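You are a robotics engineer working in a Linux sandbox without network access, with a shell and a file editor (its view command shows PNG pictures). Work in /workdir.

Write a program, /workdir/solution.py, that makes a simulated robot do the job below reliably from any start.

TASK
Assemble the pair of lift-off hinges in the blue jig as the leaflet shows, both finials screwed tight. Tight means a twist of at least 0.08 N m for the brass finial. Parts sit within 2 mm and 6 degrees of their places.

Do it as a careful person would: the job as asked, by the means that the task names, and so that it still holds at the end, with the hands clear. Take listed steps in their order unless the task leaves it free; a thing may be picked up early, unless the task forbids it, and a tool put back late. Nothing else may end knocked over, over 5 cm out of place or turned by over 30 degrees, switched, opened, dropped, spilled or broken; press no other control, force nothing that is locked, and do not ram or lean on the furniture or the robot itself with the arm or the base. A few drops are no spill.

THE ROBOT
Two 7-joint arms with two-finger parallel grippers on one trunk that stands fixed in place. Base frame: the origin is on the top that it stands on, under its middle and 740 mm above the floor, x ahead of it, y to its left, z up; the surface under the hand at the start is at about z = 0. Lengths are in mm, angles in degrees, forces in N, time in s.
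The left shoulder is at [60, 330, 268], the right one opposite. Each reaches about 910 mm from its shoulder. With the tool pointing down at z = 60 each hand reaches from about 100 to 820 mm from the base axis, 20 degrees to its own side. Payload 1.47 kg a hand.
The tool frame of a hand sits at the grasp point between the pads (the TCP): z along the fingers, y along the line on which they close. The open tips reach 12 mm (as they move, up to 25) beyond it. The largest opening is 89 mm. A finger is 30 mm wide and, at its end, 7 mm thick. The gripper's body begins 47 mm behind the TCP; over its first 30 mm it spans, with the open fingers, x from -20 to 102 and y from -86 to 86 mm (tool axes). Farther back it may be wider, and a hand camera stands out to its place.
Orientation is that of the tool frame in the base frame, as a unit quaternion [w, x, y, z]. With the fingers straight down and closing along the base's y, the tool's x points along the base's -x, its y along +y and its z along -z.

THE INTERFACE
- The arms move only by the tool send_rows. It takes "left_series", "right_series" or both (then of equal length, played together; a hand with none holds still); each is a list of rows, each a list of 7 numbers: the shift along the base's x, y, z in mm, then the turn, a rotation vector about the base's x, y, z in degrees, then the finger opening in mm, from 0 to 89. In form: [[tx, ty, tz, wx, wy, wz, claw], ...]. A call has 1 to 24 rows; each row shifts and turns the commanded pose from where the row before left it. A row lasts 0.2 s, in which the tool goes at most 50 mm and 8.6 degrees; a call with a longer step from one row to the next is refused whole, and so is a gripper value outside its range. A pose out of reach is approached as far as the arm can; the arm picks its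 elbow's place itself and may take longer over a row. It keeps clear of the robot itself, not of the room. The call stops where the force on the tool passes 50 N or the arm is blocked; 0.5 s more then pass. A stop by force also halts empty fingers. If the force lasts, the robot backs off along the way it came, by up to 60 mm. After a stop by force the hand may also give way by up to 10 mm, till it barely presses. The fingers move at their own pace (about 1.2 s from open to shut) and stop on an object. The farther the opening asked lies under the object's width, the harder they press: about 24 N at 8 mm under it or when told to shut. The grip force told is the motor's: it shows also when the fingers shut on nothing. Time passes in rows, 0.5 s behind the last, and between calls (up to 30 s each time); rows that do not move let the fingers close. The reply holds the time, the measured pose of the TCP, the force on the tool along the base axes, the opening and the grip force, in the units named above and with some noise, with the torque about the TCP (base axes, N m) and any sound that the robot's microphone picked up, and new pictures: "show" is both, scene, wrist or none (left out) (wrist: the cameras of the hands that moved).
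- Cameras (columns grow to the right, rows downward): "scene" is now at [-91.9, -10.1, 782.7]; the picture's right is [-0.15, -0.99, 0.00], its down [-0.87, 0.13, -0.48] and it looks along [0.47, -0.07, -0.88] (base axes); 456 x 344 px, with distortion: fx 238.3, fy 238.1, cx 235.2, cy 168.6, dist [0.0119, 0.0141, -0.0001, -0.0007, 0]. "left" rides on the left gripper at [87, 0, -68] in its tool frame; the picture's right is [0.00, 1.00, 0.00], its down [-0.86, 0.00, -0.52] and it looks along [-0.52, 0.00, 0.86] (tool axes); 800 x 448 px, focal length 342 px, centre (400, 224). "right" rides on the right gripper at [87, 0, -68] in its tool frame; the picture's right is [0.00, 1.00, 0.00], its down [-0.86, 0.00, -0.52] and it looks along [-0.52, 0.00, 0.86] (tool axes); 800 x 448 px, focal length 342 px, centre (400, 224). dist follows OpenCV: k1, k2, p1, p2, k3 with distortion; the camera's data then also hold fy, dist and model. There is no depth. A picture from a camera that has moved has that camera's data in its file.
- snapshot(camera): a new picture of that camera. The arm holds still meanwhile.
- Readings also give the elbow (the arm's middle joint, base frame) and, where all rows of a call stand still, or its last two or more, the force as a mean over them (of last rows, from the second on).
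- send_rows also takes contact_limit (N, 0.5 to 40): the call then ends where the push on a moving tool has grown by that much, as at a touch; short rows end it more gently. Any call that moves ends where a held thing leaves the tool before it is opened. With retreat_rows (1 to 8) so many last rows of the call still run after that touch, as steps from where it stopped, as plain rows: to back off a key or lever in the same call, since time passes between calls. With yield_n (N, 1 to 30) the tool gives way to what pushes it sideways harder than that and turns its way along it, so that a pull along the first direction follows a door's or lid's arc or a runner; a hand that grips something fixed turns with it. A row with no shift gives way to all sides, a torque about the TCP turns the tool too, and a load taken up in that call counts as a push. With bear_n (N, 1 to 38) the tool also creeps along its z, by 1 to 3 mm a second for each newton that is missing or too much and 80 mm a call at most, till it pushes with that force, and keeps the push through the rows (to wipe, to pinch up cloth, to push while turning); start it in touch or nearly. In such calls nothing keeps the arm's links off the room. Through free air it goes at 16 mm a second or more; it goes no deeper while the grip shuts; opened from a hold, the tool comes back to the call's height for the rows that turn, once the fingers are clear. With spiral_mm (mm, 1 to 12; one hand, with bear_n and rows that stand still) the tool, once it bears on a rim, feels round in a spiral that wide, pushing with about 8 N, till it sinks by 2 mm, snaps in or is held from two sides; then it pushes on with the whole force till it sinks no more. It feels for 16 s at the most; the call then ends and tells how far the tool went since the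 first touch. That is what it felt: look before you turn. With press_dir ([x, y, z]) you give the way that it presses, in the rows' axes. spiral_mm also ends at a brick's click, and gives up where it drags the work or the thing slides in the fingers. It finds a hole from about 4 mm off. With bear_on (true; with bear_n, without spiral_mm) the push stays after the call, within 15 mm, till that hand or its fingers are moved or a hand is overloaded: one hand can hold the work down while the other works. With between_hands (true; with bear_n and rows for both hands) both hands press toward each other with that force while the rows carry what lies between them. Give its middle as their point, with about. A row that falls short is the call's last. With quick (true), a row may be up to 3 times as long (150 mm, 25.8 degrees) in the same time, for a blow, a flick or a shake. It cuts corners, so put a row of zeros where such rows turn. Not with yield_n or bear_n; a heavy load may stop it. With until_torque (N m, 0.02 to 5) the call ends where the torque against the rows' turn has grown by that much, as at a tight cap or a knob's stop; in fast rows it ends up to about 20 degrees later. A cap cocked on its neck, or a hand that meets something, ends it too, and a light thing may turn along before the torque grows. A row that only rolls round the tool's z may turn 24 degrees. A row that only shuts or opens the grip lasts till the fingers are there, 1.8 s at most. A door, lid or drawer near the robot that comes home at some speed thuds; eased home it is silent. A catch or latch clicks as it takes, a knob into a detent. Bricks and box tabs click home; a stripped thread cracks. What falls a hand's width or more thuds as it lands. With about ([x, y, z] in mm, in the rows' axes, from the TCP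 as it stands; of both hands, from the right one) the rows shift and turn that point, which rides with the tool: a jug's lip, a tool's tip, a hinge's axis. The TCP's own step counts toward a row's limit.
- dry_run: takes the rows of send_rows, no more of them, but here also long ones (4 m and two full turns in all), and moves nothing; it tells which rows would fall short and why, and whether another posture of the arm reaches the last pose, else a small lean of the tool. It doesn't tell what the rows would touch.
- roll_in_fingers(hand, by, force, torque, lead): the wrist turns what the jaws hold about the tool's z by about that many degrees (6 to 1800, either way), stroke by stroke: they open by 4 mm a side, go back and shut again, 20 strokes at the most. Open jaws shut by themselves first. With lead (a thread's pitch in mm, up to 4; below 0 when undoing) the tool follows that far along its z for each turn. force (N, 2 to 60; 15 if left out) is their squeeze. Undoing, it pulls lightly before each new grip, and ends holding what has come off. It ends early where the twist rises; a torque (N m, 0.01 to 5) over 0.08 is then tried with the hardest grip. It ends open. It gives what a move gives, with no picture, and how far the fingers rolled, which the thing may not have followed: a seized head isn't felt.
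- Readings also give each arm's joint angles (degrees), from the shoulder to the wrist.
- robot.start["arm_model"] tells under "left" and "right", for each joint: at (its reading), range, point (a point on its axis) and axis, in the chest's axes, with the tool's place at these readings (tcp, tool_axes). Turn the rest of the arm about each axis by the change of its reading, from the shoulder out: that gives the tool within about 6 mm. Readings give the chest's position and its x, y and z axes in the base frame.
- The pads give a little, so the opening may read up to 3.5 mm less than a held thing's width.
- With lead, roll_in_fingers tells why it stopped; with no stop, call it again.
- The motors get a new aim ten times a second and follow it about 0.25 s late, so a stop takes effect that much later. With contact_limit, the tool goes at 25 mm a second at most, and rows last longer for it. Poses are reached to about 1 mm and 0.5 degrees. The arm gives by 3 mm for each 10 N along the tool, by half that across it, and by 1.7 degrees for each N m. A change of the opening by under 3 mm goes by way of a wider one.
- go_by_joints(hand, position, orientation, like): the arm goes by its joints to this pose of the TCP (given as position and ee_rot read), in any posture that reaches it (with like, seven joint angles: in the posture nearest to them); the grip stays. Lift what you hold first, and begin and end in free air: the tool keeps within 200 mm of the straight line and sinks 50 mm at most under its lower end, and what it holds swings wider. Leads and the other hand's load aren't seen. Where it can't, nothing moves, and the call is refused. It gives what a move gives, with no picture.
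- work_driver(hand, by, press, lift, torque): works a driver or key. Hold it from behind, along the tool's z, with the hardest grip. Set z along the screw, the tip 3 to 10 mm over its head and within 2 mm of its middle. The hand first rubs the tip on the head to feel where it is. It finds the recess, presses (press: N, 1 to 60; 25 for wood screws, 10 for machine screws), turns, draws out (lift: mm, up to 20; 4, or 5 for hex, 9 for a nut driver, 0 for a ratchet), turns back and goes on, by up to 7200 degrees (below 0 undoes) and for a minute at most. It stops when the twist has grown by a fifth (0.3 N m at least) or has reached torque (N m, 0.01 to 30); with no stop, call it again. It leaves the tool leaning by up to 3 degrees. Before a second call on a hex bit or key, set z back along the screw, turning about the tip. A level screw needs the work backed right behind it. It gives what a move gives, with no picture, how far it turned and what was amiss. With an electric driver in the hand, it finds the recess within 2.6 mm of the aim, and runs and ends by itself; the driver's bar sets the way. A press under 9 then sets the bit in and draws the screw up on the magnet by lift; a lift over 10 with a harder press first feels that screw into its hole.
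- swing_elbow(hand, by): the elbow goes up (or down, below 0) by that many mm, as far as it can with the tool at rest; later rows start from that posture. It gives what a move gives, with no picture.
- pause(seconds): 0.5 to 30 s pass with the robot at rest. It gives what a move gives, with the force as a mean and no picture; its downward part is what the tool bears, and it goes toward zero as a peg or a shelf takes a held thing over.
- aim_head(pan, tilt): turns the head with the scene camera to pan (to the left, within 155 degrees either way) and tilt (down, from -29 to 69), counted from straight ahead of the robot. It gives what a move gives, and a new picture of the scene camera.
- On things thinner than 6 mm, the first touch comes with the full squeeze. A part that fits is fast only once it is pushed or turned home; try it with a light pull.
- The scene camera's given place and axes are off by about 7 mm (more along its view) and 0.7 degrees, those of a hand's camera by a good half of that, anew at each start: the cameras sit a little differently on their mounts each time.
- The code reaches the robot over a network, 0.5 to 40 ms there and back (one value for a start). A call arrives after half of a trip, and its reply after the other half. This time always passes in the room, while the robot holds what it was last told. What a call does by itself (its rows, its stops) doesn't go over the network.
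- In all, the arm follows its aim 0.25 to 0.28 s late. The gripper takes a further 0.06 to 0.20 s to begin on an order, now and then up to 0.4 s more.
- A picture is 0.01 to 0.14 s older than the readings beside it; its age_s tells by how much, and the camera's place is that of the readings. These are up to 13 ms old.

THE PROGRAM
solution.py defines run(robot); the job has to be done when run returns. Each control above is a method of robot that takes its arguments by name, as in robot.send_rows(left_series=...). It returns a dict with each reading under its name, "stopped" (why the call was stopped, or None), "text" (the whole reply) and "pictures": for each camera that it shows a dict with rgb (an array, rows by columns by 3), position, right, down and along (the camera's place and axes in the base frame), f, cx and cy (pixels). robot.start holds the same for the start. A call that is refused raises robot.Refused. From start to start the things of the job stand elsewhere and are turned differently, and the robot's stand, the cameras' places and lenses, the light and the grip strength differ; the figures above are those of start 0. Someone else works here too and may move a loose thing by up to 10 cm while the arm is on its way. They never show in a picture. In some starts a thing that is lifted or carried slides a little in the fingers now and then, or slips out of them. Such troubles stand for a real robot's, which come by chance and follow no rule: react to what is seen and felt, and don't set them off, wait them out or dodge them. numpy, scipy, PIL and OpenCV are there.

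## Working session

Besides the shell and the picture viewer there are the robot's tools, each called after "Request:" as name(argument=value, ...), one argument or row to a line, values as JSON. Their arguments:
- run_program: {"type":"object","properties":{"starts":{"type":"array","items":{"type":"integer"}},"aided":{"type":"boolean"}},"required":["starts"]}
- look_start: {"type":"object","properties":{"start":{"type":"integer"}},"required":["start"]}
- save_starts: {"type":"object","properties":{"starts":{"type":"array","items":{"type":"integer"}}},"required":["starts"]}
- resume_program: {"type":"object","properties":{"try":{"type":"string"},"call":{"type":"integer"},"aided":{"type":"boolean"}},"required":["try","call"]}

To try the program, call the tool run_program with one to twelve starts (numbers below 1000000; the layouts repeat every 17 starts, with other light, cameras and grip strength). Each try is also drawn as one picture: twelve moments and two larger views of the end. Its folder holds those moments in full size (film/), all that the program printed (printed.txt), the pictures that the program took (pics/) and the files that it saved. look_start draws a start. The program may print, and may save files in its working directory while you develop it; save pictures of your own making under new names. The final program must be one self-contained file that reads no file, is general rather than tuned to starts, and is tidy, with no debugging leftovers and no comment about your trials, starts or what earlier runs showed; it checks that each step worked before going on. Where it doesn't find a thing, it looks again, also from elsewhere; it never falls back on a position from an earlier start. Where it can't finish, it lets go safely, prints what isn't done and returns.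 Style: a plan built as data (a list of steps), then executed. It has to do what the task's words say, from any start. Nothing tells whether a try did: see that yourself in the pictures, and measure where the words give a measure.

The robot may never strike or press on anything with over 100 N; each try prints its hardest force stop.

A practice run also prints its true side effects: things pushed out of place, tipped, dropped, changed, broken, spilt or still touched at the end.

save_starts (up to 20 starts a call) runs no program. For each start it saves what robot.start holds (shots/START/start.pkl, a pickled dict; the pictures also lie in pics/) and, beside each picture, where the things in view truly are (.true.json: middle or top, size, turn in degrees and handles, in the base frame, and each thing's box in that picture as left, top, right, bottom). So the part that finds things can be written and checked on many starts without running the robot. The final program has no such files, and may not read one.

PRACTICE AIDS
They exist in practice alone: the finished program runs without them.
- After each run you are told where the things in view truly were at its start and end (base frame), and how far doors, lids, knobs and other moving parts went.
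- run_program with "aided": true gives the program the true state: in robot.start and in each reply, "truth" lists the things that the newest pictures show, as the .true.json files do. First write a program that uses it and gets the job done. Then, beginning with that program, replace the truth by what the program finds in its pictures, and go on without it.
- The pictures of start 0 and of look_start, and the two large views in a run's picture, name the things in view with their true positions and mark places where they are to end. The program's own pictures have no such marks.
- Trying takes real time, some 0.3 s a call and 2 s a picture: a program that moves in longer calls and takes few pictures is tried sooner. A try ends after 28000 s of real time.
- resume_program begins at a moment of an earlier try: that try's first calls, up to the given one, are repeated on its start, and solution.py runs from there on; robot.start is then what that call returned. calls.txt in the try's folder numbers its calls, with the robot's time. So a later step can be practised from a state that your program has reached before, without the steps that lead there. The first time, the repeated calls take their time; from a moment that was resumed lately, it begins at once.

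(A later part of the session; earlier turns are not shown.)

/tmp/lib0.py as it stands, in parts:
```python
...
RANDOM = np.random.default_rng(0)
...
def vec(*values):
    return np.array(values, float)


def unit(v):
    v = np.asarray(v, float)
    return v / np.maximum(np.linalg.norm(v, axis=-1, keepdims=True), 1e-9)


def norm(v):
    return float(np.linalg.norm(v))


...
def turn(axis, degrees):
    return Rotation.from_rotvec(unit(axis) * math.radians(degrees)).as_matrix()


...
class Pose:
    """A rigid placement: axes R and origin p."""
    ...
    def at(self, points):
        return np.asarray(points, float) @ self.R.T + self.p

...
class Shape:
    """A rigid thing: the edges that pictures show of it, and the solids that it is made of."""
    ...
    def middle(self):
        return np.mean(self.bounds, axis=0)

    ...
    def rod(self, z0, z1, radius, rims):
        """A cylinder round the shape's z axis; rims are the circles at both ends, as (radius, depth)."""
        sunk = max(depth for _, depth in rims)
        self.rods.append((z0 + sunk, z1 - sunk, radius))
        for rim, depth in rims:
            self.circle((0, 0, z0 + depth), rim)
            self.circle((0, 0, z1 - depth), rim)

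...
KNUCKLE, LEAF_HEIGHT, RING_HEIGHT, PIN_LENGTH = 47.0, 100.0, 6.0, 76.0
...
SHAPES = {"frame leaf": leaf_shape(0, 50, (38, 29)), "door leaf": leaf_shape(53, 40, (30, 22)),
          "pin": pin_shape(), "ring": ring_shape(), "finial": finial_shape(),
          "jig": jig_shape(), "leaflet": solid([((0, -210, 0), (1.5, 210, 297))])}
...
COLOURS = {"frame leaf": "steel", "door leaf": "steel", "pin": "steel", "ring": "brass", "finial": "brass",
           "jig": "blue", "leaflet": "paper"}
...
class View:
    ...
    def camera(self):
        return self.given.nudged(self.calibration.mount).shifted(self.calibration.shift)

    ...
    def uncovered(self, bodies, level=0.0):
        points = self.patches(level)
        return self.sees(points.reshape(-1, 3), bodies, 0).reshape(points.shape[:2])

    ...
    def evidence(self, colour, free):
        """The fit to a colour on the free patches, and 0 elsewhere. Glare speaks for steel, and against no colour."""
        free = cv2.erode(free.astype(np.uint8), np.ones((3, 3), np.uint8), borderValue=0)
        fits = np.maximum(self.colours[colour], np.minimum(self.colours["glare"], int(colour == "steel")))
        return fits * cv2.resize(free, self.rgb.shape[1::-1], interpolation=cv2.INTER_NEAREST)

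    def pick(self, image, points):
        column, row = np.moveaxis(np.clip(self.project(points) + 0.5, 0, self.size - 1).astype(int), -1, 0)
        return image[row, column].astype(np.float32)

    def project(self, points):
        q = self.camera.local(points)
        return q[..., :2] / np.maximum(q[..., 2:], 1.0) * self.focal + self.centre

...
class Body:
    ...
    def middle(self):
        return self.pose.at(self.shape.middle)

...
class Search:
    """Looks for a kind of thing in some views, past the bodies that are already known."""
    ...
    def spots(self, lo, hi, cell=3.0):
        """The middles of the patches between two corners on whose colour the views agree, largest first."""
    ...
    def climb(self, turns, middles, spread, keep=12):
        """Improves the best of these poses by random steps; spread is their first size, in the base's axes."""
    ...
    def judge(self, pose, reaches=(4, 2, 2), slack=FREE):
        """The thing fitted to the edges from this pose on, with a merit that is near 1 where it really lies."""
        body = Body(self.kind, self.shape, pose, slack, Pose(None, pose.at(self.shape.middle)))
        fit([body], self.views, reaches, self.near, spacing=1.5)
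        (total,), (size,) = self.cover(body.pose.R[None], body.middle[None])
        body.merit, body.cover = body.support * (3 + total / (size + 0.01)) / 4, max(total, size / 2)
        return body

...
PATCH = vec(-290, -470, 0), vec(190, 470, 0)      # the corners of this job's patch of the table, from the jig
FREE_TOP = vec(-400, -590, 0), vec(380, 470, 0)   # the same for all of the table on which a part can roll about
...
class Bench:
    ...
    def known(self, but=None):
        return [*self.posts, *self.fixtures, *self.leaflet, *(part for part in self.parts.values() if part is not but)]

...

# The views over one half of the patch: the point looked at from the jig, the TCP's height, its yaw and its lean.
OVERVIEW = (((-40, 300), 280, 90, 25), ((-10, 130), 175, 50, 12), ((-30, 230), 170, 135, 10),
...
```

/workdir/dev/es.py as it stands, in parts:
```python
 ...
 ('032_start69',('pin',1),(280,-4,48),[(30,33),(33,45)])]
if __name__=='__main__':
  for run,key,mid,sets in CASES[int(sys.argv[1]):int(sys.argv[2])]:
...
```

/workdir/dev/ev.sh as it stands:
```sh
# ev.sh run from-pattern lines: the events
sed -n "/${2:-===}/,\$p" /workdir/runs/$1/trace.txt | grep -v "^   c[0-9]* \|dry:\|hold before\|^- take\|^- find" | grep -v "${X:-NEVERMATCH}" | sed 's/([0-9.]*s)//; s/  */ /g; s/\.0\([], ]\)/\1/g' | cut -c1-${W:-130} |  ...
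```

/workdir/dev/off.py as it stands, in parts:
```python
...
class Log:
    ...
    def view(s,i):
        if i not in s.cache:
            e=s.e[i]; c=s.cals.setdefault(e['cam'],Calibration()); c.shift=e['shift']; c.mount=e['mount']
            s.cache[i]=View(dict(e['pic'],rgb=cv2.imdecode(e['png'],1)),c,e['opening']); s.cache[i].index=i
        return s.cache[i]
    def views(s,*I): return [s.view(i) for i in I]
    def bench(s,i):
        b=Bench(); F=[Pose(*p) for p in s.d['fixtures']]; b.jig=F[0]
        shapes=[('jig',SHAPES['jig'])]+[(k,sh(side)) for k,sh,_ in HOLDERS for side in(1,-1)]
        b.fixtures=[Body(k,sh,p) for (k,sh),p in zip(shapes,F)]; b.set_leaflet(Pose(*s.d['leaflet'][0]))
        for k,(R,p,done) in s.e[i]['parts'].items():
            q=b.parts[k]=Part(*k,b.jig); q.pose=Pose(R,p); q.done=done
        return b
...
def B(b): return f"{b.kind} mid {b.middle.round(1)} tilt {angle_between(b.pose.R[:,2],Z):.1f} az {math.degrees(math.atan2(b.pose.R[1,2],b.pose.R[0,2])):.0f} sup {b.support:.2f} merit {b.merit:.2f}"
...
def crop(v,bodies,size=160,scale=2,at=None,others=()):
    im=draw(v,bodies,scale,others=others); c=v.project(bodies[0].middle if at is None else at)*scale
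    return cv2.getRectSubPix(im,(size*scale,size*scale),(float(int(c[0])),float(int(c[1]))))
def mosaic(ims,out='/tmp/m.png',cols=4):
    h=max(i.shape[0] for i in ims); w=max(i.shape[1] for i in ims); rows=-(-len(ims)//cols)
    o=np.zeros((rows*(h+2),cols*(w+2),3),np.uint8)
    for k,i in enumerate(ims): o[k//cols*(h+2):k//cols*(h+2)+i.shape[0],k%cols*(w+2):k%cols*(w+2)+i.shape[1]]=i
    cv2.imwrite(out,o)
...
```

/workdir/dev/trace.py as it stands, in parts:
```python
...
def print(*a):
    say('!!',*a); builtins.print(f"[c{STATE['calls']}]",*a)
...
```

```bash
cd /workdir; grep -n "@@@ dropping" runs/037_start76/trace.txt | cut -c1-60; X='drift\|hold\|hinge aside\|spot\|judge\|unw\|side view\|finial\|carry' sh dev/ev.sh 037_start76 'left door leaf has slipped' 84
```

```text
141:@@@ dropping left frame leaf at row 3 of 9
280:@@@ dropping left pin at row 9 of 11
595:@@@ dropping right ring at row 9 of 14
1854:@@@ dropping right door leaf at row 23 of 23
2457:@@@ dropping left finial at row 13 of 14
!! seat: the left door leaf has slipped out of the left hand
=== seat ['left door leaf'] #1 c521 real 1010
 recognise True door leaf mid [160.3 54. 24. ] tilt 89.4 az 34 
 approach left use 3 cost 1.3 open 20 stroke None room 8 
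- set_down
 recognise True door leaf mid [178.9 4.5 23.9] tilt 89.6 az -85 
 approach left use 3 cost 1.4 open 19 stroke None room 8 
- set_down
 recognise True door leaf mid [180.5 -20.5 23.9] tilt 89.6 az -25 
 approach left use 3 cost 1.3 open 20 stroke None room 8 
- set_down
 recognise False door leaf mid [179.1 -19.7 29.9] tilt 89.8 az -25 
 recognise False door leaf mid [177.3 -15.4 36.7] tilt 106.2 az -38 
 recognise False door leaf mid [ 16.9 -372.9 66.1] tilt 84.2 az 126 
!! seat: the left door leaf is nowhere to be seen
=== seat ['left door leaf'] #2 c817 real 1379
 recognise False door leaf mid [179.1 -19.7 29.9] tilt 89.8 az -25 
 recognise True door leaf mid [ 479.2 -470.8 5.6] tilt 89.8 az -145 
 recognise False door leaf mid [179.1 -19.7 29.9] tilt 89.8 az -25 
 recognise True door leaf mid [179.3 -19.9 23.5] tilt 89.3 az -25 
 approach left use 3 cost 1.4 open 20 stroke None room 8 
- set_down
 recognise True door leaf mid [179.5 -94.4 23.7] tilt 89.3 az 6 
 approach right use 3 cost 1.5 open 20 stroke None room 8 
- set_down
 lost: opening 0.1 of 2.9 stopped in row 16 (right hand): the held thing left the tool; the commanded pose is now th
!! seat: the left door leaf has slipped out of the right hand
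=== seat ['left door leaf'] #3 c984 real 1633
 recognise False door leaf mid [170.9 -78.7 10. ] tilt 90.2 az 91 
 recognise False door leaf mid [ 125.7 -169.1 23.3] tilt 89.5 az 60 
!! seat: the left door leaf is nowhere to be seen
=== seat ['left door leaf'] #4 c1191 real 1847
 recognise False door leaf mid [170.9 -78.7 10. ] tilt 90.2 az 91 
 recognise False door leaf mid [ 135.8 -148.5 36.4] tilt 104.5 az -123 
 recognise False door leaf mid [ 132.3 -129.4 54.3] tilt 149.2 az -91 
 recognise False door leaf mid [ 18.1 -381.6 83.9] tilt 148 az -43 
 recognise True door leaf mid [ 118.2 -180.9 23.9] tilt 89.7 az 60 
 approach left use 3 cost 2 open 64 stroke None room 8 
- set_down
 recognise True door leaf mid [ 179.6 -144.3 23.9] tilt 89.5 az 60 
 approach right use 3 cost 2 open 64 stroke None room 8 
- set_down
 recognise True door leaf mid [ 181.5 -121.3 23.9] tilt 89.6 az 180 
 approach right use 3 cost 1.3 open 20 stroke None room 8 
- set_down
 recognise True door leaf mid [ 179.4 -120.5 23.7] tilt 89.7 az -60 
 approach right use 3 cost 1.4 open 20 stroke None room 8 
- set_down
 recognise True door leaf mid [179.4 4.4 23.5] tilt 89.5 az -1 
 approach left use 3 cost 1.4 open 20 stroke None room 8 
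- set_down
!! seat: the left door leaf cannot be taken as assembly needs it
=== seat ['left door leaf'] #5 c1560 real 2275
 recognise True door leaf mid [180.5 -71. 23.6] tilt 89.3 az -1 
 recognise True door leaf mid [ 479.4 -470.7 5.7] tilt 89.9 az -145 
 approach right use 3 cost 1.9 open 64 stroke None room 8 
- set_down
 recognise True door leaf mid [180.6 -70.5 23.9] tilt 89.5 az -62 
 approach right use 3 cost 1.6 open 20 stroke None room 8 
- set_down
 recognise True door leaf mid [180.2 -46.2 23.6] tilt 89.5 az -151 
 approach right use 3 cost 1.4 open 19 stroke None room 8 
- set_down
 lost: opening 0.1 of 2.8 stopped in row 11 (right hand): the held thing left the tool; the commanded pose is now th
!! seat: the left door leaf has slipped out of the right hand
=== seat ['left door leaf'] #6 c1669 real 2418
 recognise True door leaf mid [209.3 39.4 5.4] tilt 90.1 az -130 
 approach left use 1 cost 0.3 open 44 stroke None room 8 
- hand_over
 short -0.2 off [ 0.5 0.3 -0.2] 
=== seat ['right door leaf'] #0 c1728 real 2463
 approach right use 1 cost 0.2 open 44 stroke None room 8 
- hand_over
@@@ dropping right door leaf at row 23 of 23
@@@ dropped door leaf mid [ 329.3 -119.8 125.1] tilt 0.5 az -9 sup 0.00 merit 0.00
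 lost: opening 0 of 2.8 
!! seat: the right door leaf has slipped out of the left hand
=== seat ['right door leaf'] #1 c1769 real 2497
 recognise False door leaf mid [ 329.6 -119.8 10. ] tilt 0.2 az -22 
 recognise True door leaf mid [434.5 -88.7 16.2] tilt 80.3 az 80 
 approach left use 4 cost 7.1 open 0 stroke [-30.1 -82.69 0. ] room 5.7 
 recognise False door leaf mid [ 403.6 -172.8 17.3] tilt 80.3 az 80 
 recognise True door leaf mid [412.3 -89.7 5.4] tilt 89.9 az 84 
 approach right use 3 cost 2.4 open 60 stroke None room 4.4 
```

```bash
cd /workdir; for r in 037_start76 037_start75 037_start72 037_start73; do echo == $r; grep "judge \[\|recognise" runs/$r/trace.txt | grep leaf | sed 's/([0-9.]*s)//; s/  */ /g; s/moved.*//' | awk '/judge/{j=$0} /recognise/{if (j!="") print substr(j,7,22),"|",$2,$3,$6,$7,$8,$9,$10,$11,$12,$13; j=""}' | head -32 | tail -28; done 2>&1 | cut -c1-100 | grep -v " 5[78]\.[0-9]*\] \| [5-9]\.[0-9]*\] " | head -70
```

```text
== 037_start76
 [112, 113, 111] door  | True door [160.3 54. 24. ] tilt 89.4 az 34
 [116, 117, 115] door  | True door [178.9 4.5 23.9] tilt 89.6 az -85 
 [121, 119, 120] door  | True door [180.5 -20.5 23.9] tilt 89.6 az -25 
 [125, 124, 123] door  | False door [179.1 -19.7 29.9] tilt 89.8 az -25 
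 [143, 142, 141] door  | False door [177.3 -15.4 36.7] tilt 106.2 az -38 
 [159, 160, 161] door  | False door [ 16.9 -372.9 66.1] tilt 84.2 az 126
 [185, 187, 193, 186,  | False door [179.1 -19.7 29.9] tilt 89.8 az -25 
 [197, 196, 195] door  | False door [179.1 -19.7 29.9] tilt 89.8 az -25 
 [217, 216, 218] door  | True door [179.3 -19.9 23.5] tilt 89.3 az -25 
 [222, 221, 220] door  | True door [179.5 -94.4 23.7] tilt 89.3 az 6 
 [225, 226, 224] door  | False door [170.9 -78.7 10. ] tilt 90.2 az 91
 [242, 243, 244] door  | False door [ 125.7 -169.1 23.3] tilt 89.5 az 60
 [283, 282, 281] door  | False door [170.9 -78.7 10. ] tilt 90.2 az 91
 [299, 301, 300] door  | False door [ 135.8 -148.5 36.4] tilt 104.5 az -123
 [305, 306, 307] door  | False door [ 132.3 -129.4 54.3] tilt 149.2 az -91
 [315, 316, 314] door  | False door [ 18.1 -381.6 83.9] tilt 148.0 az -43
 [345, 344, 346] door  | True door [ 118.2 -180.9 23.9] tilt 89.7 az 60
 [349, 348, 350] door  | True door [ 179.6 -144.3 23.9] tilt 89.5 az 60
 [354, 353, 352] door  | True door [ 181.5 -121.3 23.9] tilt 89.6 az 180
 [356, 357, 358] door  | True door [ 179.4 -120.5 23.7] tilt 89.7 az -60
 [360, 361, 362] door  | True door [179.4 4.4 23.5] tilt 89.5 az -1 
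 [368, 374, 367, 373]  | True door [180.5 -71. 23.6] tilt 89.3 az -1 
 [378, 377, 379] door  | True door [180.6 -70.5 23.9] tilt 89.5 az -62 
 [383, 382, 381] door  | True door [180.2 -46.2 23.6] tilt 89.5 az -151 
== 037_start75
 [24, 25, 23] frame le | False frame [333.8 164.4 10. ] tilt 0.1 az -50
 [39, 38, 40] frame le | True frame [344.5 253.8 55.4] tilt 68.6 az 91 
 [44, 43, 42] frame le | False frame [ 479.5 -195.5 33.4] tilt 90.3 az 91
 [62, 61, 60] frame le | False frame [ 471.7 -198.9 31. ] tilt 93.0 az
 [100, 101, 99] frame  | True frame [ 478.7 -197.9 29.5] tilt 90.1 az 91
 [104, 105, 103] frame | False frame [ 481.4 -194.1 36.8] tilt 90.0 az 1
 [123, 122, 121] frame | True frame [ 480.7 -194.4 29.3] tilt 90.5 az 1
== 037_start72
 [19, 21, 20] frame le | False frame [343. 282.4 10. ] tilt 0.1 az -57
 [88, 90, 89] frame le | True frame [375.8 347.5 69.6] tilt 171.7 az -113 
 [93, 94, 92] frame le | False frame [375.8 347.5 69.6] tilt 171.7 az -113 
 [147, 148, 146] frame | False frame [375.8 347.5 69.6] tilt 171.7 az -113 
 [213, 214, 212] frame | False frame [375.8 347.5 69.6] tilt 171.7 az -113 
 [267, 268, 266] frame | False frame [375.8 347.5 69.6] tilt 171.7 az -113 
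 [321, 322, 320] frame | False frame [375.8 347.5 69.6] tilt 171.7 az -113 
 [387, 386, 388] frame | False frame [375.8 347.5 69.6] tilt 171.7 az -113 
== 037_start73
 [21, 20, 22] frame le | False frame [ 349.3 -308.7 10. ] tilt 0.3 az
 [89, 90, 91] frame le | False frame [ 349.3 -308.7 10. ] tilt 0.3 az
 [147, 148, 146] frame | False frame [ 349.3 -308.7 10. ] tilt 0.3 az
 [191, 192, 193] frame | False frame [ 33.4 -389.8 91.3] tilt 76.0 az -52
 [207, 208, 206] frame | False frame [ 349.3 -308.7 10. ] tilt 0.3 az
 [277, 275, 276] frame | False frame [ 349.3 -308.7 10. ] tilt 0.3 az
 [303, 304, 302] frame | False frame [332. -14.2 106.3] tilt 123.2 az 101 
 [310, 308, 309] frame | False frame [-14.6 -96.7 112. ] tilt 87.5 az -87
 [328, 327, 326] frame | False frame [ 26.9 -389.1 58. ] tilt 107.5 az
 [343, 342, 341] frame | False frame [ 349.3 -308.7 10. ] tilt 0.3 az
 [358, 356, 357] frame | False frame [ 38.8 -233.5 83.8] tilt 83.4 az -123
 [402, 403, 401] frame | False frame [ 349.3 -308.7 10. ] tilt 0.3 az
 [448, 446, 447] frame | False frame [ 37.9 -400.5 98.3] tilt 146.1 az 141
 [475, 474, 473] frame | False frame [ 349.3 -308.7 10. ] tilt 0.3 az
 [505, 504, 503] frame | False frame [ 0.7 -84.8 127.1] tilt 113.5 az 117
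```

```bash
cd /workdir; cat > dev/vv.py <<'E'
import sys; sys.path.insert(0,'/workdir/dev')
from off import *
ims=[]
for run,mid,I in [('037_start72',(351,324,74),(19,20,21,88)),('037_start73',(351,-313,74),(20,21,22,30)),('037_start76',(179,-20,24),(123,124,125,129))]:
    L=Log(run)
    for i in I:
        v=L.view(i); ims.append(crop(v,[],300,1,at=vec(*mid)))
mosaic(ims)
E
python3 dev/vv.py
```

```text
(no output)
```

View /tmp/m.png

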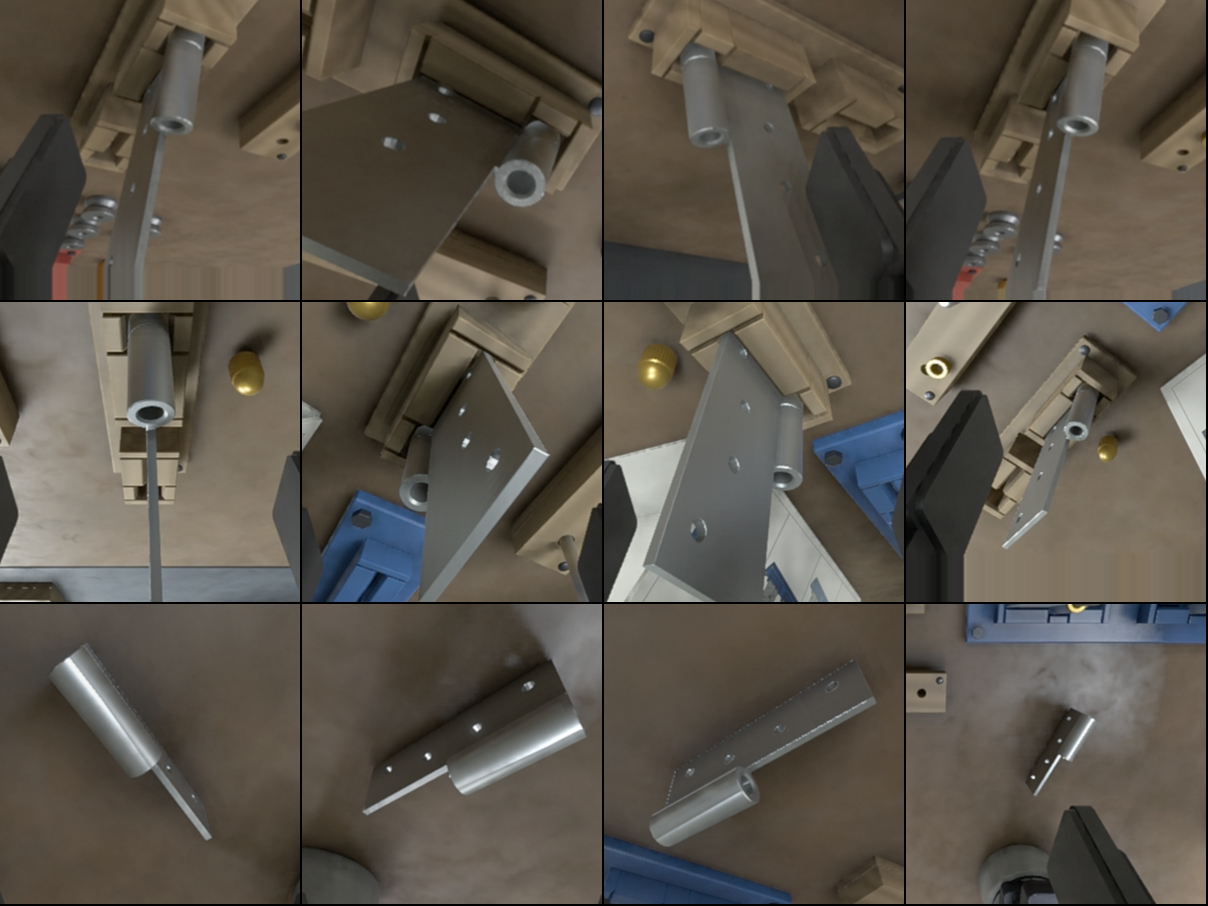

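```bash
cd /workdir; cat > dev/cases.py <<'E'
# run, key, true middle, view sets
CASES=[('035_start77',('frame leaf',1),(335,160,55),[(23,26),(27,39)]),
 ('033_start76',('frame leaf',1),(204,-19,50),[(39,42),(42,54)]),
 ('035_start72',('frame leaf',1),(420,116,5),[(19,22),(23,35)]),
 ('037_start72',('frame leaf',1),(351,324,74),[(19,22),(22,34)]),
 ('037_start73',('frame leaf',-1),(351,-313,74),[(20,23),(23,35)]),
 ('037_start76',('door leaf',1),(179,-20,24),[(123,126),(126,138),(141,144),(195,198)]),
 ('037_start76',('door leaf',1),(118,-181,24),[(224,227),(227,239),(242,245),(299,302)]),
 ('037_start75',('frame leaf',1),(344,254,55),[(23,26),(26,38)]),
 ('037_start75',('frame leaf',1),(479,-198,29),[(42,45),(45,57),(60,63)]),
 ('037_start75',('frame leaf',1),(481,-194,29),[(103,106)]),
 ('037_start74',('door leaf',-1),(424,-310,5),[(187,190),(190,202)])]
E
cat > dev/vv.py <<'E'
import sys; sys.path.insert(0,'/workdir/dev')
from off import *
from cases import CASES
ims=[]
for k in (0,1,3,4,6,8):
    run,key,mid,sets=CASES[k]; L=Log(run)
    for i in range(*sets[0]):
        v=L.view(i); a=crop(v,[],220,1,at=vec(*mid)); e=v.evidence('steel',v.uncovered([])).astype(np.float32); c=v.project(vec(*mid))
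        e=cv2.getRectSubPix(e,(220,220),(float(int(c[0])),float(int(c[1])))); ims.append(np.hstack([a,np.dstack([np.uint8(127+127*e)]*3)]))
mosaic(ims,cols=3)
E
python3 dev/vv.py
```

```text
(no output)
```

View /tmp/m.png

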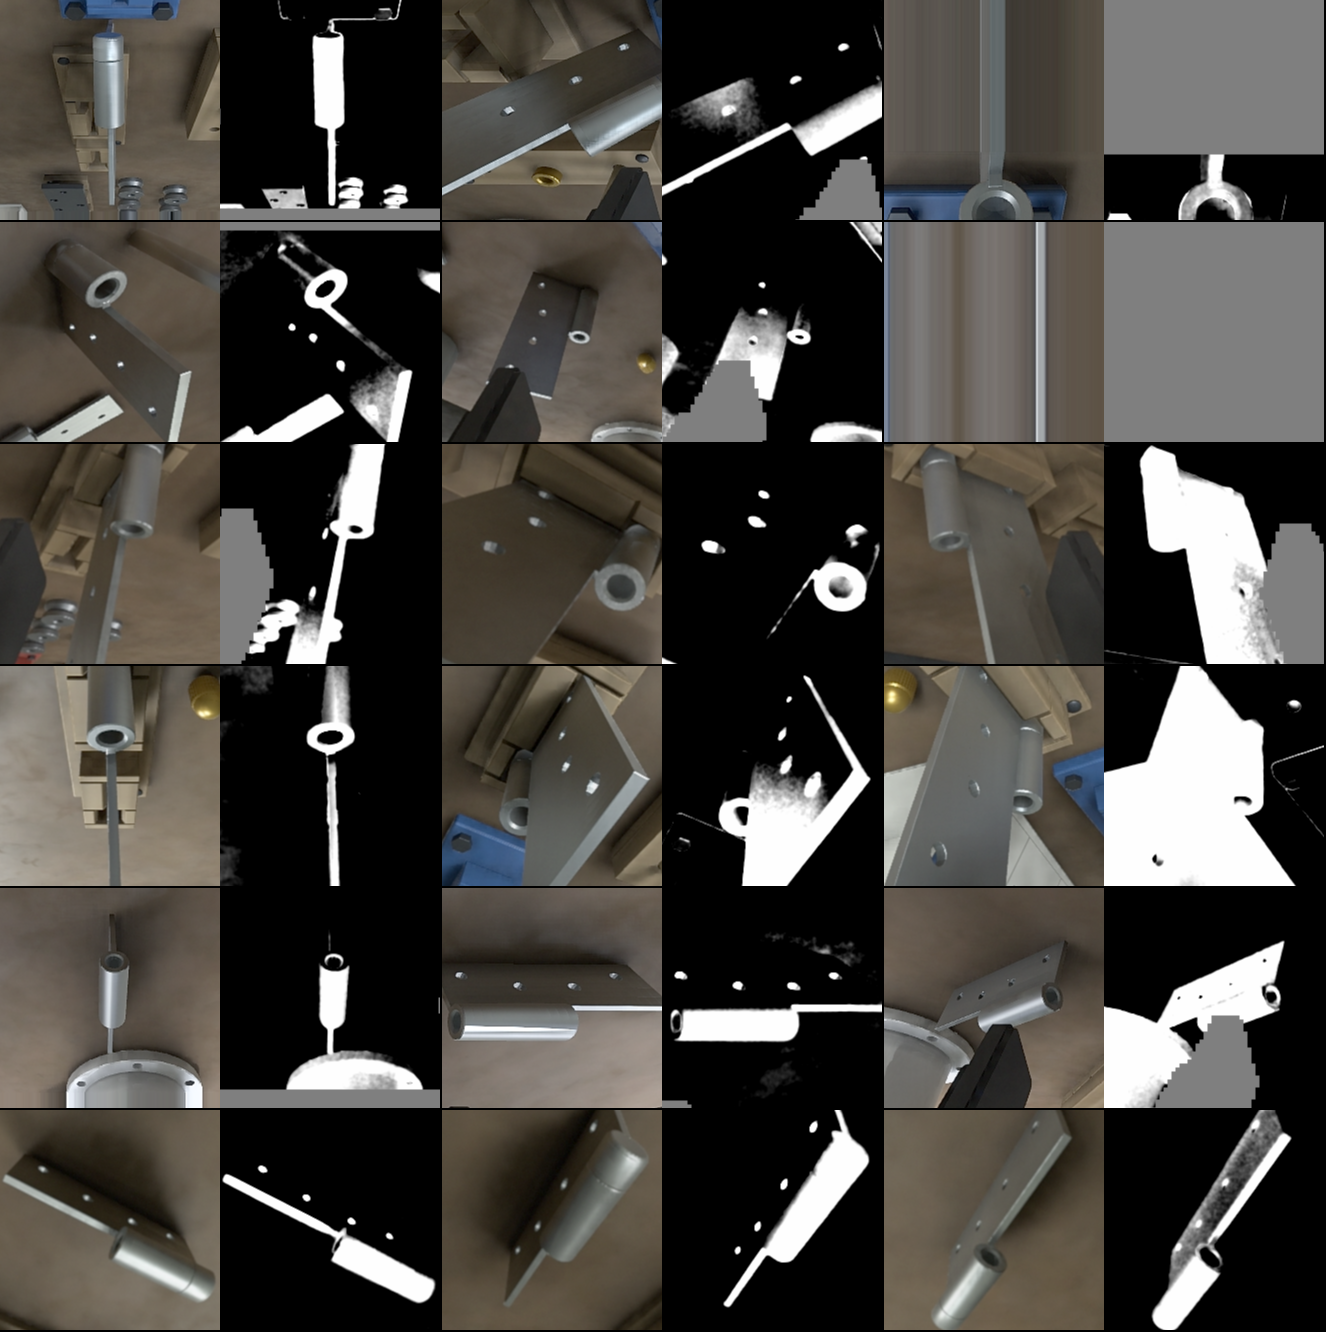

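```bash
cd /workdir; cat > dev/kn.py <<'E'
import sys; sys.path.insert(0,'/workdir/dev')
from off import *
from cases import CASES
import lib0
def knuckle_shape():
    shape = Shape(bore=4.2)
    shape.rod(0, KNUCKLE, 8, [(8, 0.5), (7.5, 0), (5.3, 0), (4.2, 1.1)])
    return shape
SHAPES['knuckle']=knuckle_shape(); COLOURS['knuckle']='steel'
def cover(self, turns, middles):
        points, areas = self.shape.skin
        points = (points - self.shape.middle) @ turns.transpose(0, 2, 1) + middles[:, None]
        areas = areas @ turns.transpose(0, 2, 1)
        doubt = np.clip(2*unit(areas)[..., 2]-0.3, 0.05, 1) if COLOURS[self.kind]=='steel' and (self.kind=='knuckle' or self.lenient) else 1
        total, size = np.zeros((2, len(turns)))
        for view, image in zip(self.views, self.maps):
            values, sight = view.pick(image, points), (view.camera.p - middles) / 250
            values=np.maximum(values,values*doubt)
            seen = np.maximum(areas @ (sight / (sight ** 2).sum(axis=1, keepdims=True) ** 1.5)[:, :, None], 0)[..., 0]
            total, size = total + (values * seen).sum(axis=1), size + (np.abs(values) * seen).sum(axis=1)
        return total - size * 0.03 * np.maximum(-points[..., 2].min(axis=1), 0), size
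Search.cover=cover; Search.lenient=False
def knuckles(S,spot):
    turns = Rotation.random(1500, RANDOM).as_matrix(); turns[:300]=np.eye(3)
    middles = spot + RANDOM.normal(size=(1500, 3)) * 3; middles[:300,2]-=RANDOM.uniform(0,25,300)
    poses = S.climb(turns, middles, vec(4,4,4,18,18,18))
    distinct=[]
    for p in poses:
        if all(abs(p.R[:,2]@q.R[:,2])<0.9 for q in distinct): distinct.append(p)
    return sorted((S.judge(p,(7,4,3,2,2)) for p in distinct[:3]),key=lambda b:-b.merit)
def swing(S,k):
    out=[]; z=np.mean(S.shape.rods[0][:2])
    for flip,spin in itertools.product((0,180),range(0,360,15)):
        pose=Pose(k.pose.R@turn(X,flip)@turn(Z,spin),k.middle)@Pose(None,-z*Z)
        if pose.at(S.shape.probes)[:,2].min()>-8: out.append(S.judge(pose,(8,4)))
    out.sort(key=lambda b:-b.support)
    return max((S.judge(b.pose,(5,3,2,2)) for b in out[:4]),key=lambda b:b.support) if out else None
if __name__=='__main__':
  for run,key,mid,sets in CASES[int(sys.argv[1]):int(sys.argv[2])]:
    L=Log(run)
    for i,j in sets:
        V=L.views(*range(i,j)); b=L.bench(j-1); p=b.parts[key]; K=b.known(p); t=time.time()
        lo,hi=(b.jig.p+PATCH) if j-i>3 else np.clip((p.middle-130,p.middle+130),*(b.jig.p+FREE_TOP))
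        print(run,key,mid,(i,j),'looked at',p.middle.round())
        for bot,top in((3,51),(57,123)):
          for spot in Search('knuckle',V,K).spots((*lo[:2],bot),(*hi[:2],top))[:4]:
            k=knuckles(Search('knuckle',V,K,spot),spot)[0]; txt=''
            if k.merit>0.3:
                S=Search(p.kind,V,K,k.middle); S.lenient=True; r=swing(S,k); txt=r and B(r)[10:]+(' OK' if norm(r.middle-mid)<6 else '')
            if txt or norm(spot-mid)<50: print('    ',spot.round(),B(k)[12:].replace('. ',' '),'|',txt)
        print('     %.1fs'%(time.time()-t))
E
export OMP_NUM_THREADS=1 OPENBLAS_NUM_THREADS=1; (python3 dev/kn.py 0 5 > /tmp/a.txt 2>&1 &  python3 dev/kn.py 5 11 > /tmp/b.txt 2>&1; wait); cat /tmp/a.txt /tmp/b.txt | sed 's/  */ /g' | cut -c1-170
```

```text
035_start77 ('frame leaf', 1) (335, 160, 55) (23, 26) looked at [330. 67. 10.]
 [334. 118. 45.] [335.8 126.5 53.6] tilt 48.8 az 91 sup 0.67 merit 0.66 | mid [334.6 160.2 55.3] tilt 48.7 az 92 sup 0.71 merit 0.66 OK
 [332. 186. 46.] [338.4 176.2 33.7] tilt 12.2 az 104 sup 0.33 merit 0.31 | mid [332.2 204.9 51.7] tilt 20.2 az 98 sup 0.37 merit 0.31
 [326. 153. 84.] [336.6 133.5 50.4] tilt 7.6 az -148 sup 0.35 merit 0.33 | mid [332.6 152.7 77.6] tilt 7.5 az -155 sup 0.32 merit 0.26
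 [400. 189. 99.] [392.4 196.1 104.4] tilt 92.7 az 171 sup 0.67 merit 0.61 | mid [362.9 181.2 111.2] tilt 92.7 az 171 sup 0.00 merit 0.00
 8.3s
035_start77 ('frame leaf', 1) (335, 160, 55) (27, 39) looked at [330. 70. 10.]
 [337. 139. 34.] [336.4 129.2 46.9] tilt 66.6 az 89 sup 0.49 merit 0.47 | mid [332.6 95.8 54.3] tilt 117.4 az -90 sup 0.47 merit 0.41
 [335. 149. 70.] [335.5 126.8 54 ] tilt 132.0 az -88 sup 0.82 merit 0.81 | mid [334.5 160.5 56. ] tilt 48.2 az 92 sup 0.81 merit 0.77 OK
 [308. 446. 109.] [307.8 451.5 97.5] tilt 14.9 az 69 sup 0.34 merit 0.32 | mid [312.6 479.3 116. ] tilt 15.2 az 82 sup 0.33 merit 0.30
 13.1s
033_start76 ('frame leaf', 1) (204, -19, 50) (39, 42) looked at [330. 17. 60.]
 [209. -36. 40.] [214.5 -37.2 23.9] tilt 0.1 az -15 sup 0.76 merit 0.70 | mid [205.6 -18. 50.2] tilt 0.4 az -174 sup 0.63 merit 0.56 OK
 [218. -3. 93.] [208.9 -5.7 85.9] tilt 37.7 az -80 sup 0.19 merit 0.18 | 
 [318. -84. 70.] [324.9 -98 55.6] tilt 153.3 az 163 sup 0.52 merit 0.33 | mid [ 343.6 -120.2 73.1] tilt 28.0 az -18 sup 0.47 merit 0.31
 5.6s
033_start76 ('frame leaf', 1) (204, -19, 50) (42, 54) looked at [330. 17. 60.]
 [ 326. -169. 25.] [ 304.3 -174.9 19.5] tilt 75.8 az -90 sup 0.35 merit 0.31 | mid [ 322.3 -150.4 13.6] tilt 114.5 az 92 sup 0.36 merit 0.26
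 [215. -38. 46.] [214.2 -36.9 49.3] tilt 3.1 az 174 sup 0.34 merit 0.31 | mid [204. -18.7 73.8] tilt 0.6 az 125 sup 0.41 merit 0.34
 [308. 378. 99.] [305.1 393.6 98.9] tilt 163.5 az -97 sup 0.39 merit 0.37 | mid [326.9 386.3 135.7] tilt 12.9 az 83 sup 0.36 merit 0.30
 [260. 388. 112.] [263.7 389.1 131.7] tilt 28.6 az 61 sup 0.46 merit 0.42 | mid [267.3 409.8 155.9] tilt 31.9 az 65 sup 0.51 merit 0.45
 14.1s
035_start72 ('frame leaf', 1) (420, 116, 5) (19, 22) looked at [327. 169. 10.]
 [414. 113. 17.] [400.6 123.1 19.7] tilt 115.8 az 123 sup 0.21 merit 0.20 | 
 [366. 90. 67.] [340.5 99.2 73.2] tilt 94.9 az -62 sup 0.54 merit 0.54 | mid [366.1 81.5 86.3] tilt 94.3 az -63 sup 0.28 merit 0.20
 [318. 280. 98.] [326.5 283.6 99.7] tilt 91.6 az 172 sup 0.56 merit 0.53 | mid [358.1 315.3 94.7] tilt 88.2 az -8 sup 0.57 merit 0.52
 [304. 89. 112.] [296.7 84.6 111.6] tilt 129.1 az 42 sup 0.37 merit 0.35 | mid [326.1 107.7 108.3] tilt 128.6 az 38 sup 0.54 merit 0.44
 5.7s
035_start72 ('frame leaf', 1) (420, 116, 5) (23, 35) looked at [420. 116. 5.]
 [415. 108. 20.] [406.4 107.9 36.7] tilt 98.2 az 115 sup 0.15 merit 0.15 | 
 [ 64. 208. 115.] [ 44.9 240 91.2] tilt 67.8 az -27 sup 0.50 merit 0.47 | mid [ 66.5 238.6 76.9] tilt 63.2 az -31 sup 0.21 merit 0.12
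 [ 44. 119. 121.] [ 43 122 123.8] tilt 81.7 az 81 sup 0.78 merit 0.75 | mid [ 21.7 99.1 101.7] tilt 100.8 az -102 sup 0.89 merit 0.82
 10.7s
037_start72 ('frame leaf', 1) (351, 324, 74) (19, 22) looked at [343. 282. 10.]
 [345. 301. 47.] [350.4 299.7 51 ] tilt 6.1 az 80 sup 0.66 merit 0.65 | mid [352.3 323.6 74.6] tilt 6.5 az 87 sup 0.52 merit 0.49 OK
 [360. 359. 95.] [350 335.3 102 ] tilt 9.0 az 119 sup 0.12 merit 0.10 | 
 [237. 228. 101.] [232.3 223 102.3] tilt 75.4 az -26 sup 0.75 merit 0.74 | mid [264.3 230.8 109.9] tilt 75.4 az -26 sup 0.00 merit 0.00
 6.3s
037_start72 ('frame leaf', 1) (351, 324, 74) (22, 34) looked at [343. 282. 10.]
 [351. 311. 37.] [352.8 314.9 64.3] tilt 72.3 az 89 sup 0.26 merit 0.23 | 
 [ 63. 208. 116.] [ 46.7 237.1 92.7] tilt 67.5 az -27 sup 0.49 merit 0.46 | mid [ 16.5 248.9 101.7] tilt 114.3 az 151 sup 0.25 merit 0.20
 [351. 315. 83.] [350.5 319.2 75.2] tilt 69.0 az 92 sup 0.30 merit 0.28 | 
 [ 45. 121. 120.] [ 49.8 121.9 128.3] tilt 80.7 az 79 sup 0.99 merit 0.95 | mid [ 38.2 148.6 145.4] tilt 80.8 az 79 sup 1.00 merit 0.88
 7.5s
037_start73 ('frame leaf', -1) (351, -313, 74) (20, 23) looked at [ 349. -309. 10.]
 [ 391. -194. 9.] [ 376.6 -233 20.7] tilt 89.4 az 63 sup 0.47 merit 0.46 | mid [ 370.4 -203.4 15. ] tilt 87.1 az 63 sup 0.26 merit 0.15
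 [ 351. -318. 104.] [ 352.1 -323.4 109 ] tilt 143.2 az -139 sup 0.22 merit 0.20 | 
 4.7s
037_start73 ('frame leaf', -1) (351, -313, 74) (23, 35) looked at [ 349. -309. 10.]
 [ 352. -303. 44.] [ 352.5 -303 57.4] tilt 31.2 az 95 sup 0.44 merit 0.40 | mid [ 346.8 -328.6 37.3] tilt 157.9 az -85 sup 0.40 merit 0.29
 [395. 397. 46.] [389.3 401.2 53.5] tilt 101.7 az -180 sup 0.40 merit 0.39 | mid [415. 422.6 60.2] tilt 78.2 az 0 sup 0.41 merit 0.37
 [ 352. -306. 86.] [ 351.7 -308.3 69.3] tilt 60.5 az 93 sup 0.39 merit 0.33 | mid [ 339.9 -325. 40.9] tilt 118.3 az -88 sup 0.35 merit 0.21
 [ 44. -105. 121.] [ 41.9 -102.1 123 ] tilt 64.7 az 57 sup 0.99 merit 0.93 | mid [ 14.2 -121.4 126.7] tilt 115.6 az -124 sup 0.99 merit 0.85
 13.9s
037_start76 ('door leaf', 1) (179, -20, 24) (123, 126) looked at [179. -20. 30.]
 [200. -30. 33.] [203.2 -31 40.1] tilt 90.3 az 155 sup 0.75 merit 0.75 | mid [179.3 -19.9 23.8] tilt 89.5 az -25 sup 0.77 merit 0.76 OK
 [295. -83. 42.] [284.9 -82.7 46.7] tilt 159.3 az 176 sup 0.57 merit 0.32 | mid [309.2 -84.9 65.4] tilt 157.6 az 176 sup 0.59 merit 0.37
 [ 214. -113. 116.] [ 202.9 -109.5 118.1] tilt 85.0 az 115 sup 0.35 merit 0.35 | mid [ 223.9 -130. 127.9] tilt 85.0 az 115 sup 0.00 merit 0.00
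 [208. -5. 123.] [210.1 13.9 129.4] tilt 87.5 az 84 sup 0.33 merit 0.32 | mid [195.3 -11.1 137.7] tilt 86.1 az 80 sup 0.53 merit 0.52
 5.5s
037_start76 ('door leaf', 1) (179, -20, 24) (126, 138) looked at [179. -20. 30.]
 [201. -31. 42.] [203.4 -31.1 39.9] tilt 90.0 az 155 sup 0.75 merit 0.74 | mid [179.4 -20. 23.5] tilt 89.5 az -25 sup 0.73 merit 0.69 OK
 [219. -45. 63.] [203.5 -31.2 40.2] tilt 90.4 az 155 sup 0.77 merit 0.75 | mid [179.4 -20. 23.5] tilt 89.5 az -25 sup 0.73 merit 0.69 OK
 [ 47. -47. 119.] [ 35.9 -48.1 117.5] tilt 100.3 az 83 sup 0.71 merit 0.61 | mid [ 40.4 -77.5 108.7] tilt 100.3 az 83 sup 0.00 merit 0.00
 [ 77. -189. 122.] [ 83.3 -177.8 142.7] tilt 10.7 az 126 sup 0.56 merit 0.52 | mid [ 87.5 -186.3 124.1] tilt 8.7 az 90 sup 0.47 merit 0.40
 13.3s
037_start76 ('door leaf', 1) (179, -20, 24) (141, 144) looked at [177. -15. 37.]
 [210. -31. 29.] [203.4 -31 40.3] tilt 90.3 az 155 sup 0.72 merit 0.72 | mid [179.5 -19.9 24. ] tilt 89.4 az -25 sup 0.74 merit 0.73 OK
 [ 204. -114. 117.] [ 207.4 -116.1 121 ] tilt 90.1 az -0 sup 1.00 merit 0.98 | mid [ 180.8 -131.7 124.2] tilt 90.1 az -0 sup 0.00 merit 0.00
 3.7s
037_start76 ('door leaf', 1) (179, -20, 24) (195, 198) looked at [179. -20. 30.]
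 [204. -29. 30.] [203.6 -30.9 39.9] tilt 89.5 az -25 sup 0.76 merit 0.75 | mid [179.8 -19.9 23.5] tilt 89.2 az -25 sup 0.77 merit 0.75 OK
 [283. 9. 6.] [266.4 -15.6 10.6] tilt 81.8 az -103 sup 0.35 merit 0.34 | mid [278.3 9.3 21.6] tilt 81.5 az -102 sup 0.35 merit 0.22
 [ 98. -108. 98.] [ 111.5 -104.4 101.2] tilt 125.6 az -81 sup 0.34 merit 0.34 | mid [ 95.2 -133.4 89.8] tilt 55.5 az 105 sup 0.35 merit 0.34
 [91. 71. 93.] [122.3 63.3 103.2] tilt 93.7 az 38 sup 0.40 merit 0.39 | mid [111.3 38.4 117.7] tilt 96.0 az 39 sup 0.28 merit 0.27
 [119. -21. 104.] [114.3 -17.6 125 ] tilt 16.6 az -179 sup 0.54 merit 0.53 | mid [115.4 -8.2 151.4] tilt 158.6 az 11 sup 0.47 merit 0.26
 5.7s
037_start76 ('door leaf', 1) (118, -181, 24) (224, 227) looked at [171. -79. 10.]
 [ 126. -167. 38.] [ 131.9 -158 39.8] tilt 90.4 az 60 sup 0.80 merit 0.80 | mid [ 118.5 -180.9 23.5] tilt 89.7 az 60 sup 0.79 merit 0.77 OK
 [ 95. -153. 97.] [ 107.5 -172.4 98.2] tilt 90.6 az -84 sup 0.40 merit 0.40 | mid [ 124.5 -197.3 105.3] tilt 89.6 az 96 sup 0.52 merit 0.51
 [98. 31. 92.] [97.8 32.7 89 ] tilt 92.2 az 38 sup 0.36 merit 0.36 | mid [115.9 52.2 97.8] tilt 88.6 az -130 sup 0.29 merit 0.28
 [116. -27. 119.] [108.2 -11.1 126.7] tilt 49.6 az 114 sup 0.36 merit 0.34 | mid [ 99.9 -24.1 118.9] tilt 48.1 az 113 sup 0.46 merit 0.38
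 4.9s
037_start76 ('door leaf', 1) (118, -181, 24) (227, 239) looked at [171. -79. 10.]
 [ 129. -161. 42.] [ 131.9 -158.2 40 ] tilt 89.6 az -120 sup 0.78 merit 0.76 | mid [ 118.4 -180.9 23.5] tilt 89.4 az 60 sup 0.81 merit 0.75 OK
 [ 322. -157. 35.] [ 304.3 -184.6 20 ] tilt 124.0 az 91 sup 0.42 merit 0.37 | mid [ 321.3 -204.6 31.9] tilt 116.9 az 92 sup 0.31 merit 0.21
 [ 75. -189. 121.] [ 85.7 -202.1 123.8] tilt 99.9 az 136 sup 0.38 merit 0.34 | mid [ 112.5 -204.8 144.9] tilt 100.3 az 135 sup 0.24 merit 0.15
 [ 43. -178. 123.] [ 49.6 -182.3 136.5] tilt 63.7 az -57 sup 0.54 merit 0.50 | mid [ 32.7 -172.1 112.6] tilt 63.7 az -57 sup 0.00 merit 0.00
 13.8s
037_start76 ('door leaf', 1) (118, -181, 24) (242, 245) looked at [ 126. -169. 23.]
 [ 125. -166. 36.] [ 132 -157.8 40.3] tilt 90.3 az 60 sup 0.79 merit 0.79 | mid [ 118.6 -180.7 24. ] tilt 89.6 az 60 sup 0.78 merit 0.77 OK
 [ 248. -166. 62.] [ 260.5 -174.2 56.4] tilt 26.8 az 109 sup 0.37 merit 0.30 | mid [ 268.5 -182.9 73.4] tilt 159.6 az -86 sup 0.39 merit 0.32
 5.1s
037_start76 ('door leaf', 1) (118, -181, 24) (299, 302) looked at [ 136. -148. 36.]
 [ 124. -167. 34.] [ 131.8 -158.2 39.7] tilt 90.7 az 60 sup 0.71 merit 0.70 | mid [ 118.4 -180.9 23.6] tilt 89.6 az 60 sup 0.77 merit 0.75 OK
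 [ 18. -271. 49.] [ 8.9 -287.4 43.2] tilt 100.3 az -20 sup 0.49 merit 0.49 | mid [ 23.9 -315.7 36. ] tilt 80.8 az 161 sup 0.54 merit 0.52
 [171. -98. 113.] [163.3 -85.4 141.8] tilt 11.7 az 147 sup 0.50 merit 0.46 | mid [ 159.7 -102.2 116.1] tilt 11.7 az 147 sup 0.00 merit 0.00
 4.8s
037_start75 ('frame leaf', 1) (344, 254, 55) (23, 26) looked at [334. 164. 10.]
 [343. 232. 44.] [345 221.4 64.9] tilt 113.0 az -89 sup 0.54 merit 0.54 | mid [344.4 254. 55. ] tilt 68.2 az 91 sup 0.60 merit 0.60 OK
 [353. 281. 33.] [349.4 254.3 41.7] tilt 18.4 az 111 sup 0.22 merit 0.22 | 
 [294. 66. 10.] [302.9 65.9 7.8] tilt 80.3 az -85 sup 0.72 merit 0.53 | mid [324.7 34.7 8.9] tilt 85.0 az -87 sup 0.45 merit 0.24
 [348. 235. 76.] [345 221.5 64.9] tilt 113.0 az -89 sup 0.54 merit 0.54 | mid [344.4 254. 55. ] tilt 68.2 az 91 sup 0.61 merit 0.60 OK
 [293. 258. 112.] [300.1 254.6 113.2] tilt 103.2 az 119 sup 0.50 merit 0.48 | mid [306.4 230.8 140.5] tilt 77.1 az -59 sup 0.57 merit 0.53
 8.9s
037_start75 ('frame leaf', 1) (344, 254, 55) (26, 38) looked at [334. 164. 10.]
 [346. 238. 39.] [345.6 221.1 59.5] tilt 82.5 az 89 sup 0.47 merit 0.46 | mid [344.4 250.8 44.3] tilt 80.2 az 89 sup 0.47 merit 0.46
 [345. 238. 70.] [345.1 221.4 65.6] tilt 68.5 az 91 sup 0.68 merit 0.68 | mid [344.5 253.7 55.5] tilt 68.7 az 91 sup 0.69 merit 0.68 OK
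 [ 45. 113. 121.] [ 41.3 111.6 121.8] tilt 78.9 az 77 sup 0.99 merit 0.94 | mid [ 15.5 90.7 114.8] tilt 100.0 az -102 sup 1.00 merit 0.86
 [ 67. 201. 120.] [ 68.1 215.3 112.8] tilt 70.8 az -14 sup 0.34 merit 0.32 | mid [ 54.6 213.7 90.7] tilt 105.5 az 165 sup 0.19 merit 0.13
 14.9s
037_start75 ('frame leaf', 1) (479, -198, 29) (42, 45) looked at [ 480. -196. 33.]
 [ 477. -215. 44.] [ 479.2 -224.2 50.7] tilt 90.2 az -89 sup 0.59 merit 0.57 | mid [ 478.7 -197.9 29.5] tilt 90.4 az 91 sup 0.61 merit 0.58 OK
 [ 388. -297. 105.] [ 394.1 -280.1 103.4] tilt 84.0 az 164 sup 0.37 merit 0.37 | mid [ 368.3 -266.6 86.3] tilt 83.7 az 163 sup 0.39 merit 0.28
 4.3s
037_start75 ('frame leaf', 1) (479, -198, 29) (45, 57) looked at [ 480. -196. 33.]
 [ 481. -207. 26.] [ 466 -203.2 46.8] tilt 80.3 az -88 sup 0.17 merit 0.17 | 
 [ 64. 201. 120.] [ 49 232.2 98.5] tilt 67.1 az -27 sup 0.48 merit 0.45 | mid [ 38.4 256.7 100.4] tilt 110.5 az 150 sup 0.23 merit 0.15
 8.3s
037_start75 ('frame leaf', 1) (479, -198, 29) (60, 63) looked at [ 472. -199. 31.]
 [ 477. -220. 42.] [ 479.3 -224.1 50.5] tilt 89.8 az 91 sup 0.61 merit 0.59 | mid [ 479.1 -197.9 29.2] tilt 90.8 az 91 sup 0.54 merit 0.52 OK
 [ 478. -225. 66.] [ 479.3 -224 50.5] tilt 89.8 az 91 sup 0.61 merit 0.59 | mid [ 479.4 -198.1 29.2] tilt 91.0 az 91 sup 0.51 merit 0.49 OK
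 5.4s
037_start75 ('frame leaf', 1) (481, -194, 29) (103, 106) looked at [ 481. -194. 37.]
 [ 459. -199. 43.] [ 454.5 -194.9 50.8] tilt 90.1 az -179 sup 0.62 merit 0.61 | mid [ 480.7 -194.1 29.3] tilt 90.7 az 1 sup 0.52 merit 0.51 OK
 [ 398. -281. 101.] [ 407.9 -251.5 111.6] tilt 78.4 az 147 sup 0.43 merit 0.43 | mid [ 419.6 -269.7 101.9] tilt 102.5 az -37 sup 0.64 merit 0.63
 4.7s
037_start74 ('door leaf', -1) (424, -310, 5) (187, 190) looked at [ 330. -170. 60.]
 [ 371. -276. 23.] [ 373.9 -283.7 12.1] tilt 75.8 az -124 sup 0.43 merit 0.43 | mid [ 367.9 -306.2 28.6] tilt 103.5 az 57 sup 0.42 merit 0.38
 [ 372. -274. 88.] [ 388.1 -305 127 ] tilt 99.3 az -67 sup 0.31 merit 0.31 | mid [ 377.8 -278.6 116.6] tilt 97.6 az -66 sup 0.32 merit 0.30
 4.2s
037_start74 ('door leaf', -1) (424, -310, 5) (190, 202) looked at [ 330. -170. 60.]
 [ 403. -281. 20.] [ 388.8 -273.1 9.8] tilt 89.1 az 152 sup 0.44 merit 0.43 | mid [ 404.6 -299. 7. ] tilt 91.3 az 152 sup 0.44 merit 0.39
 11.0s
```

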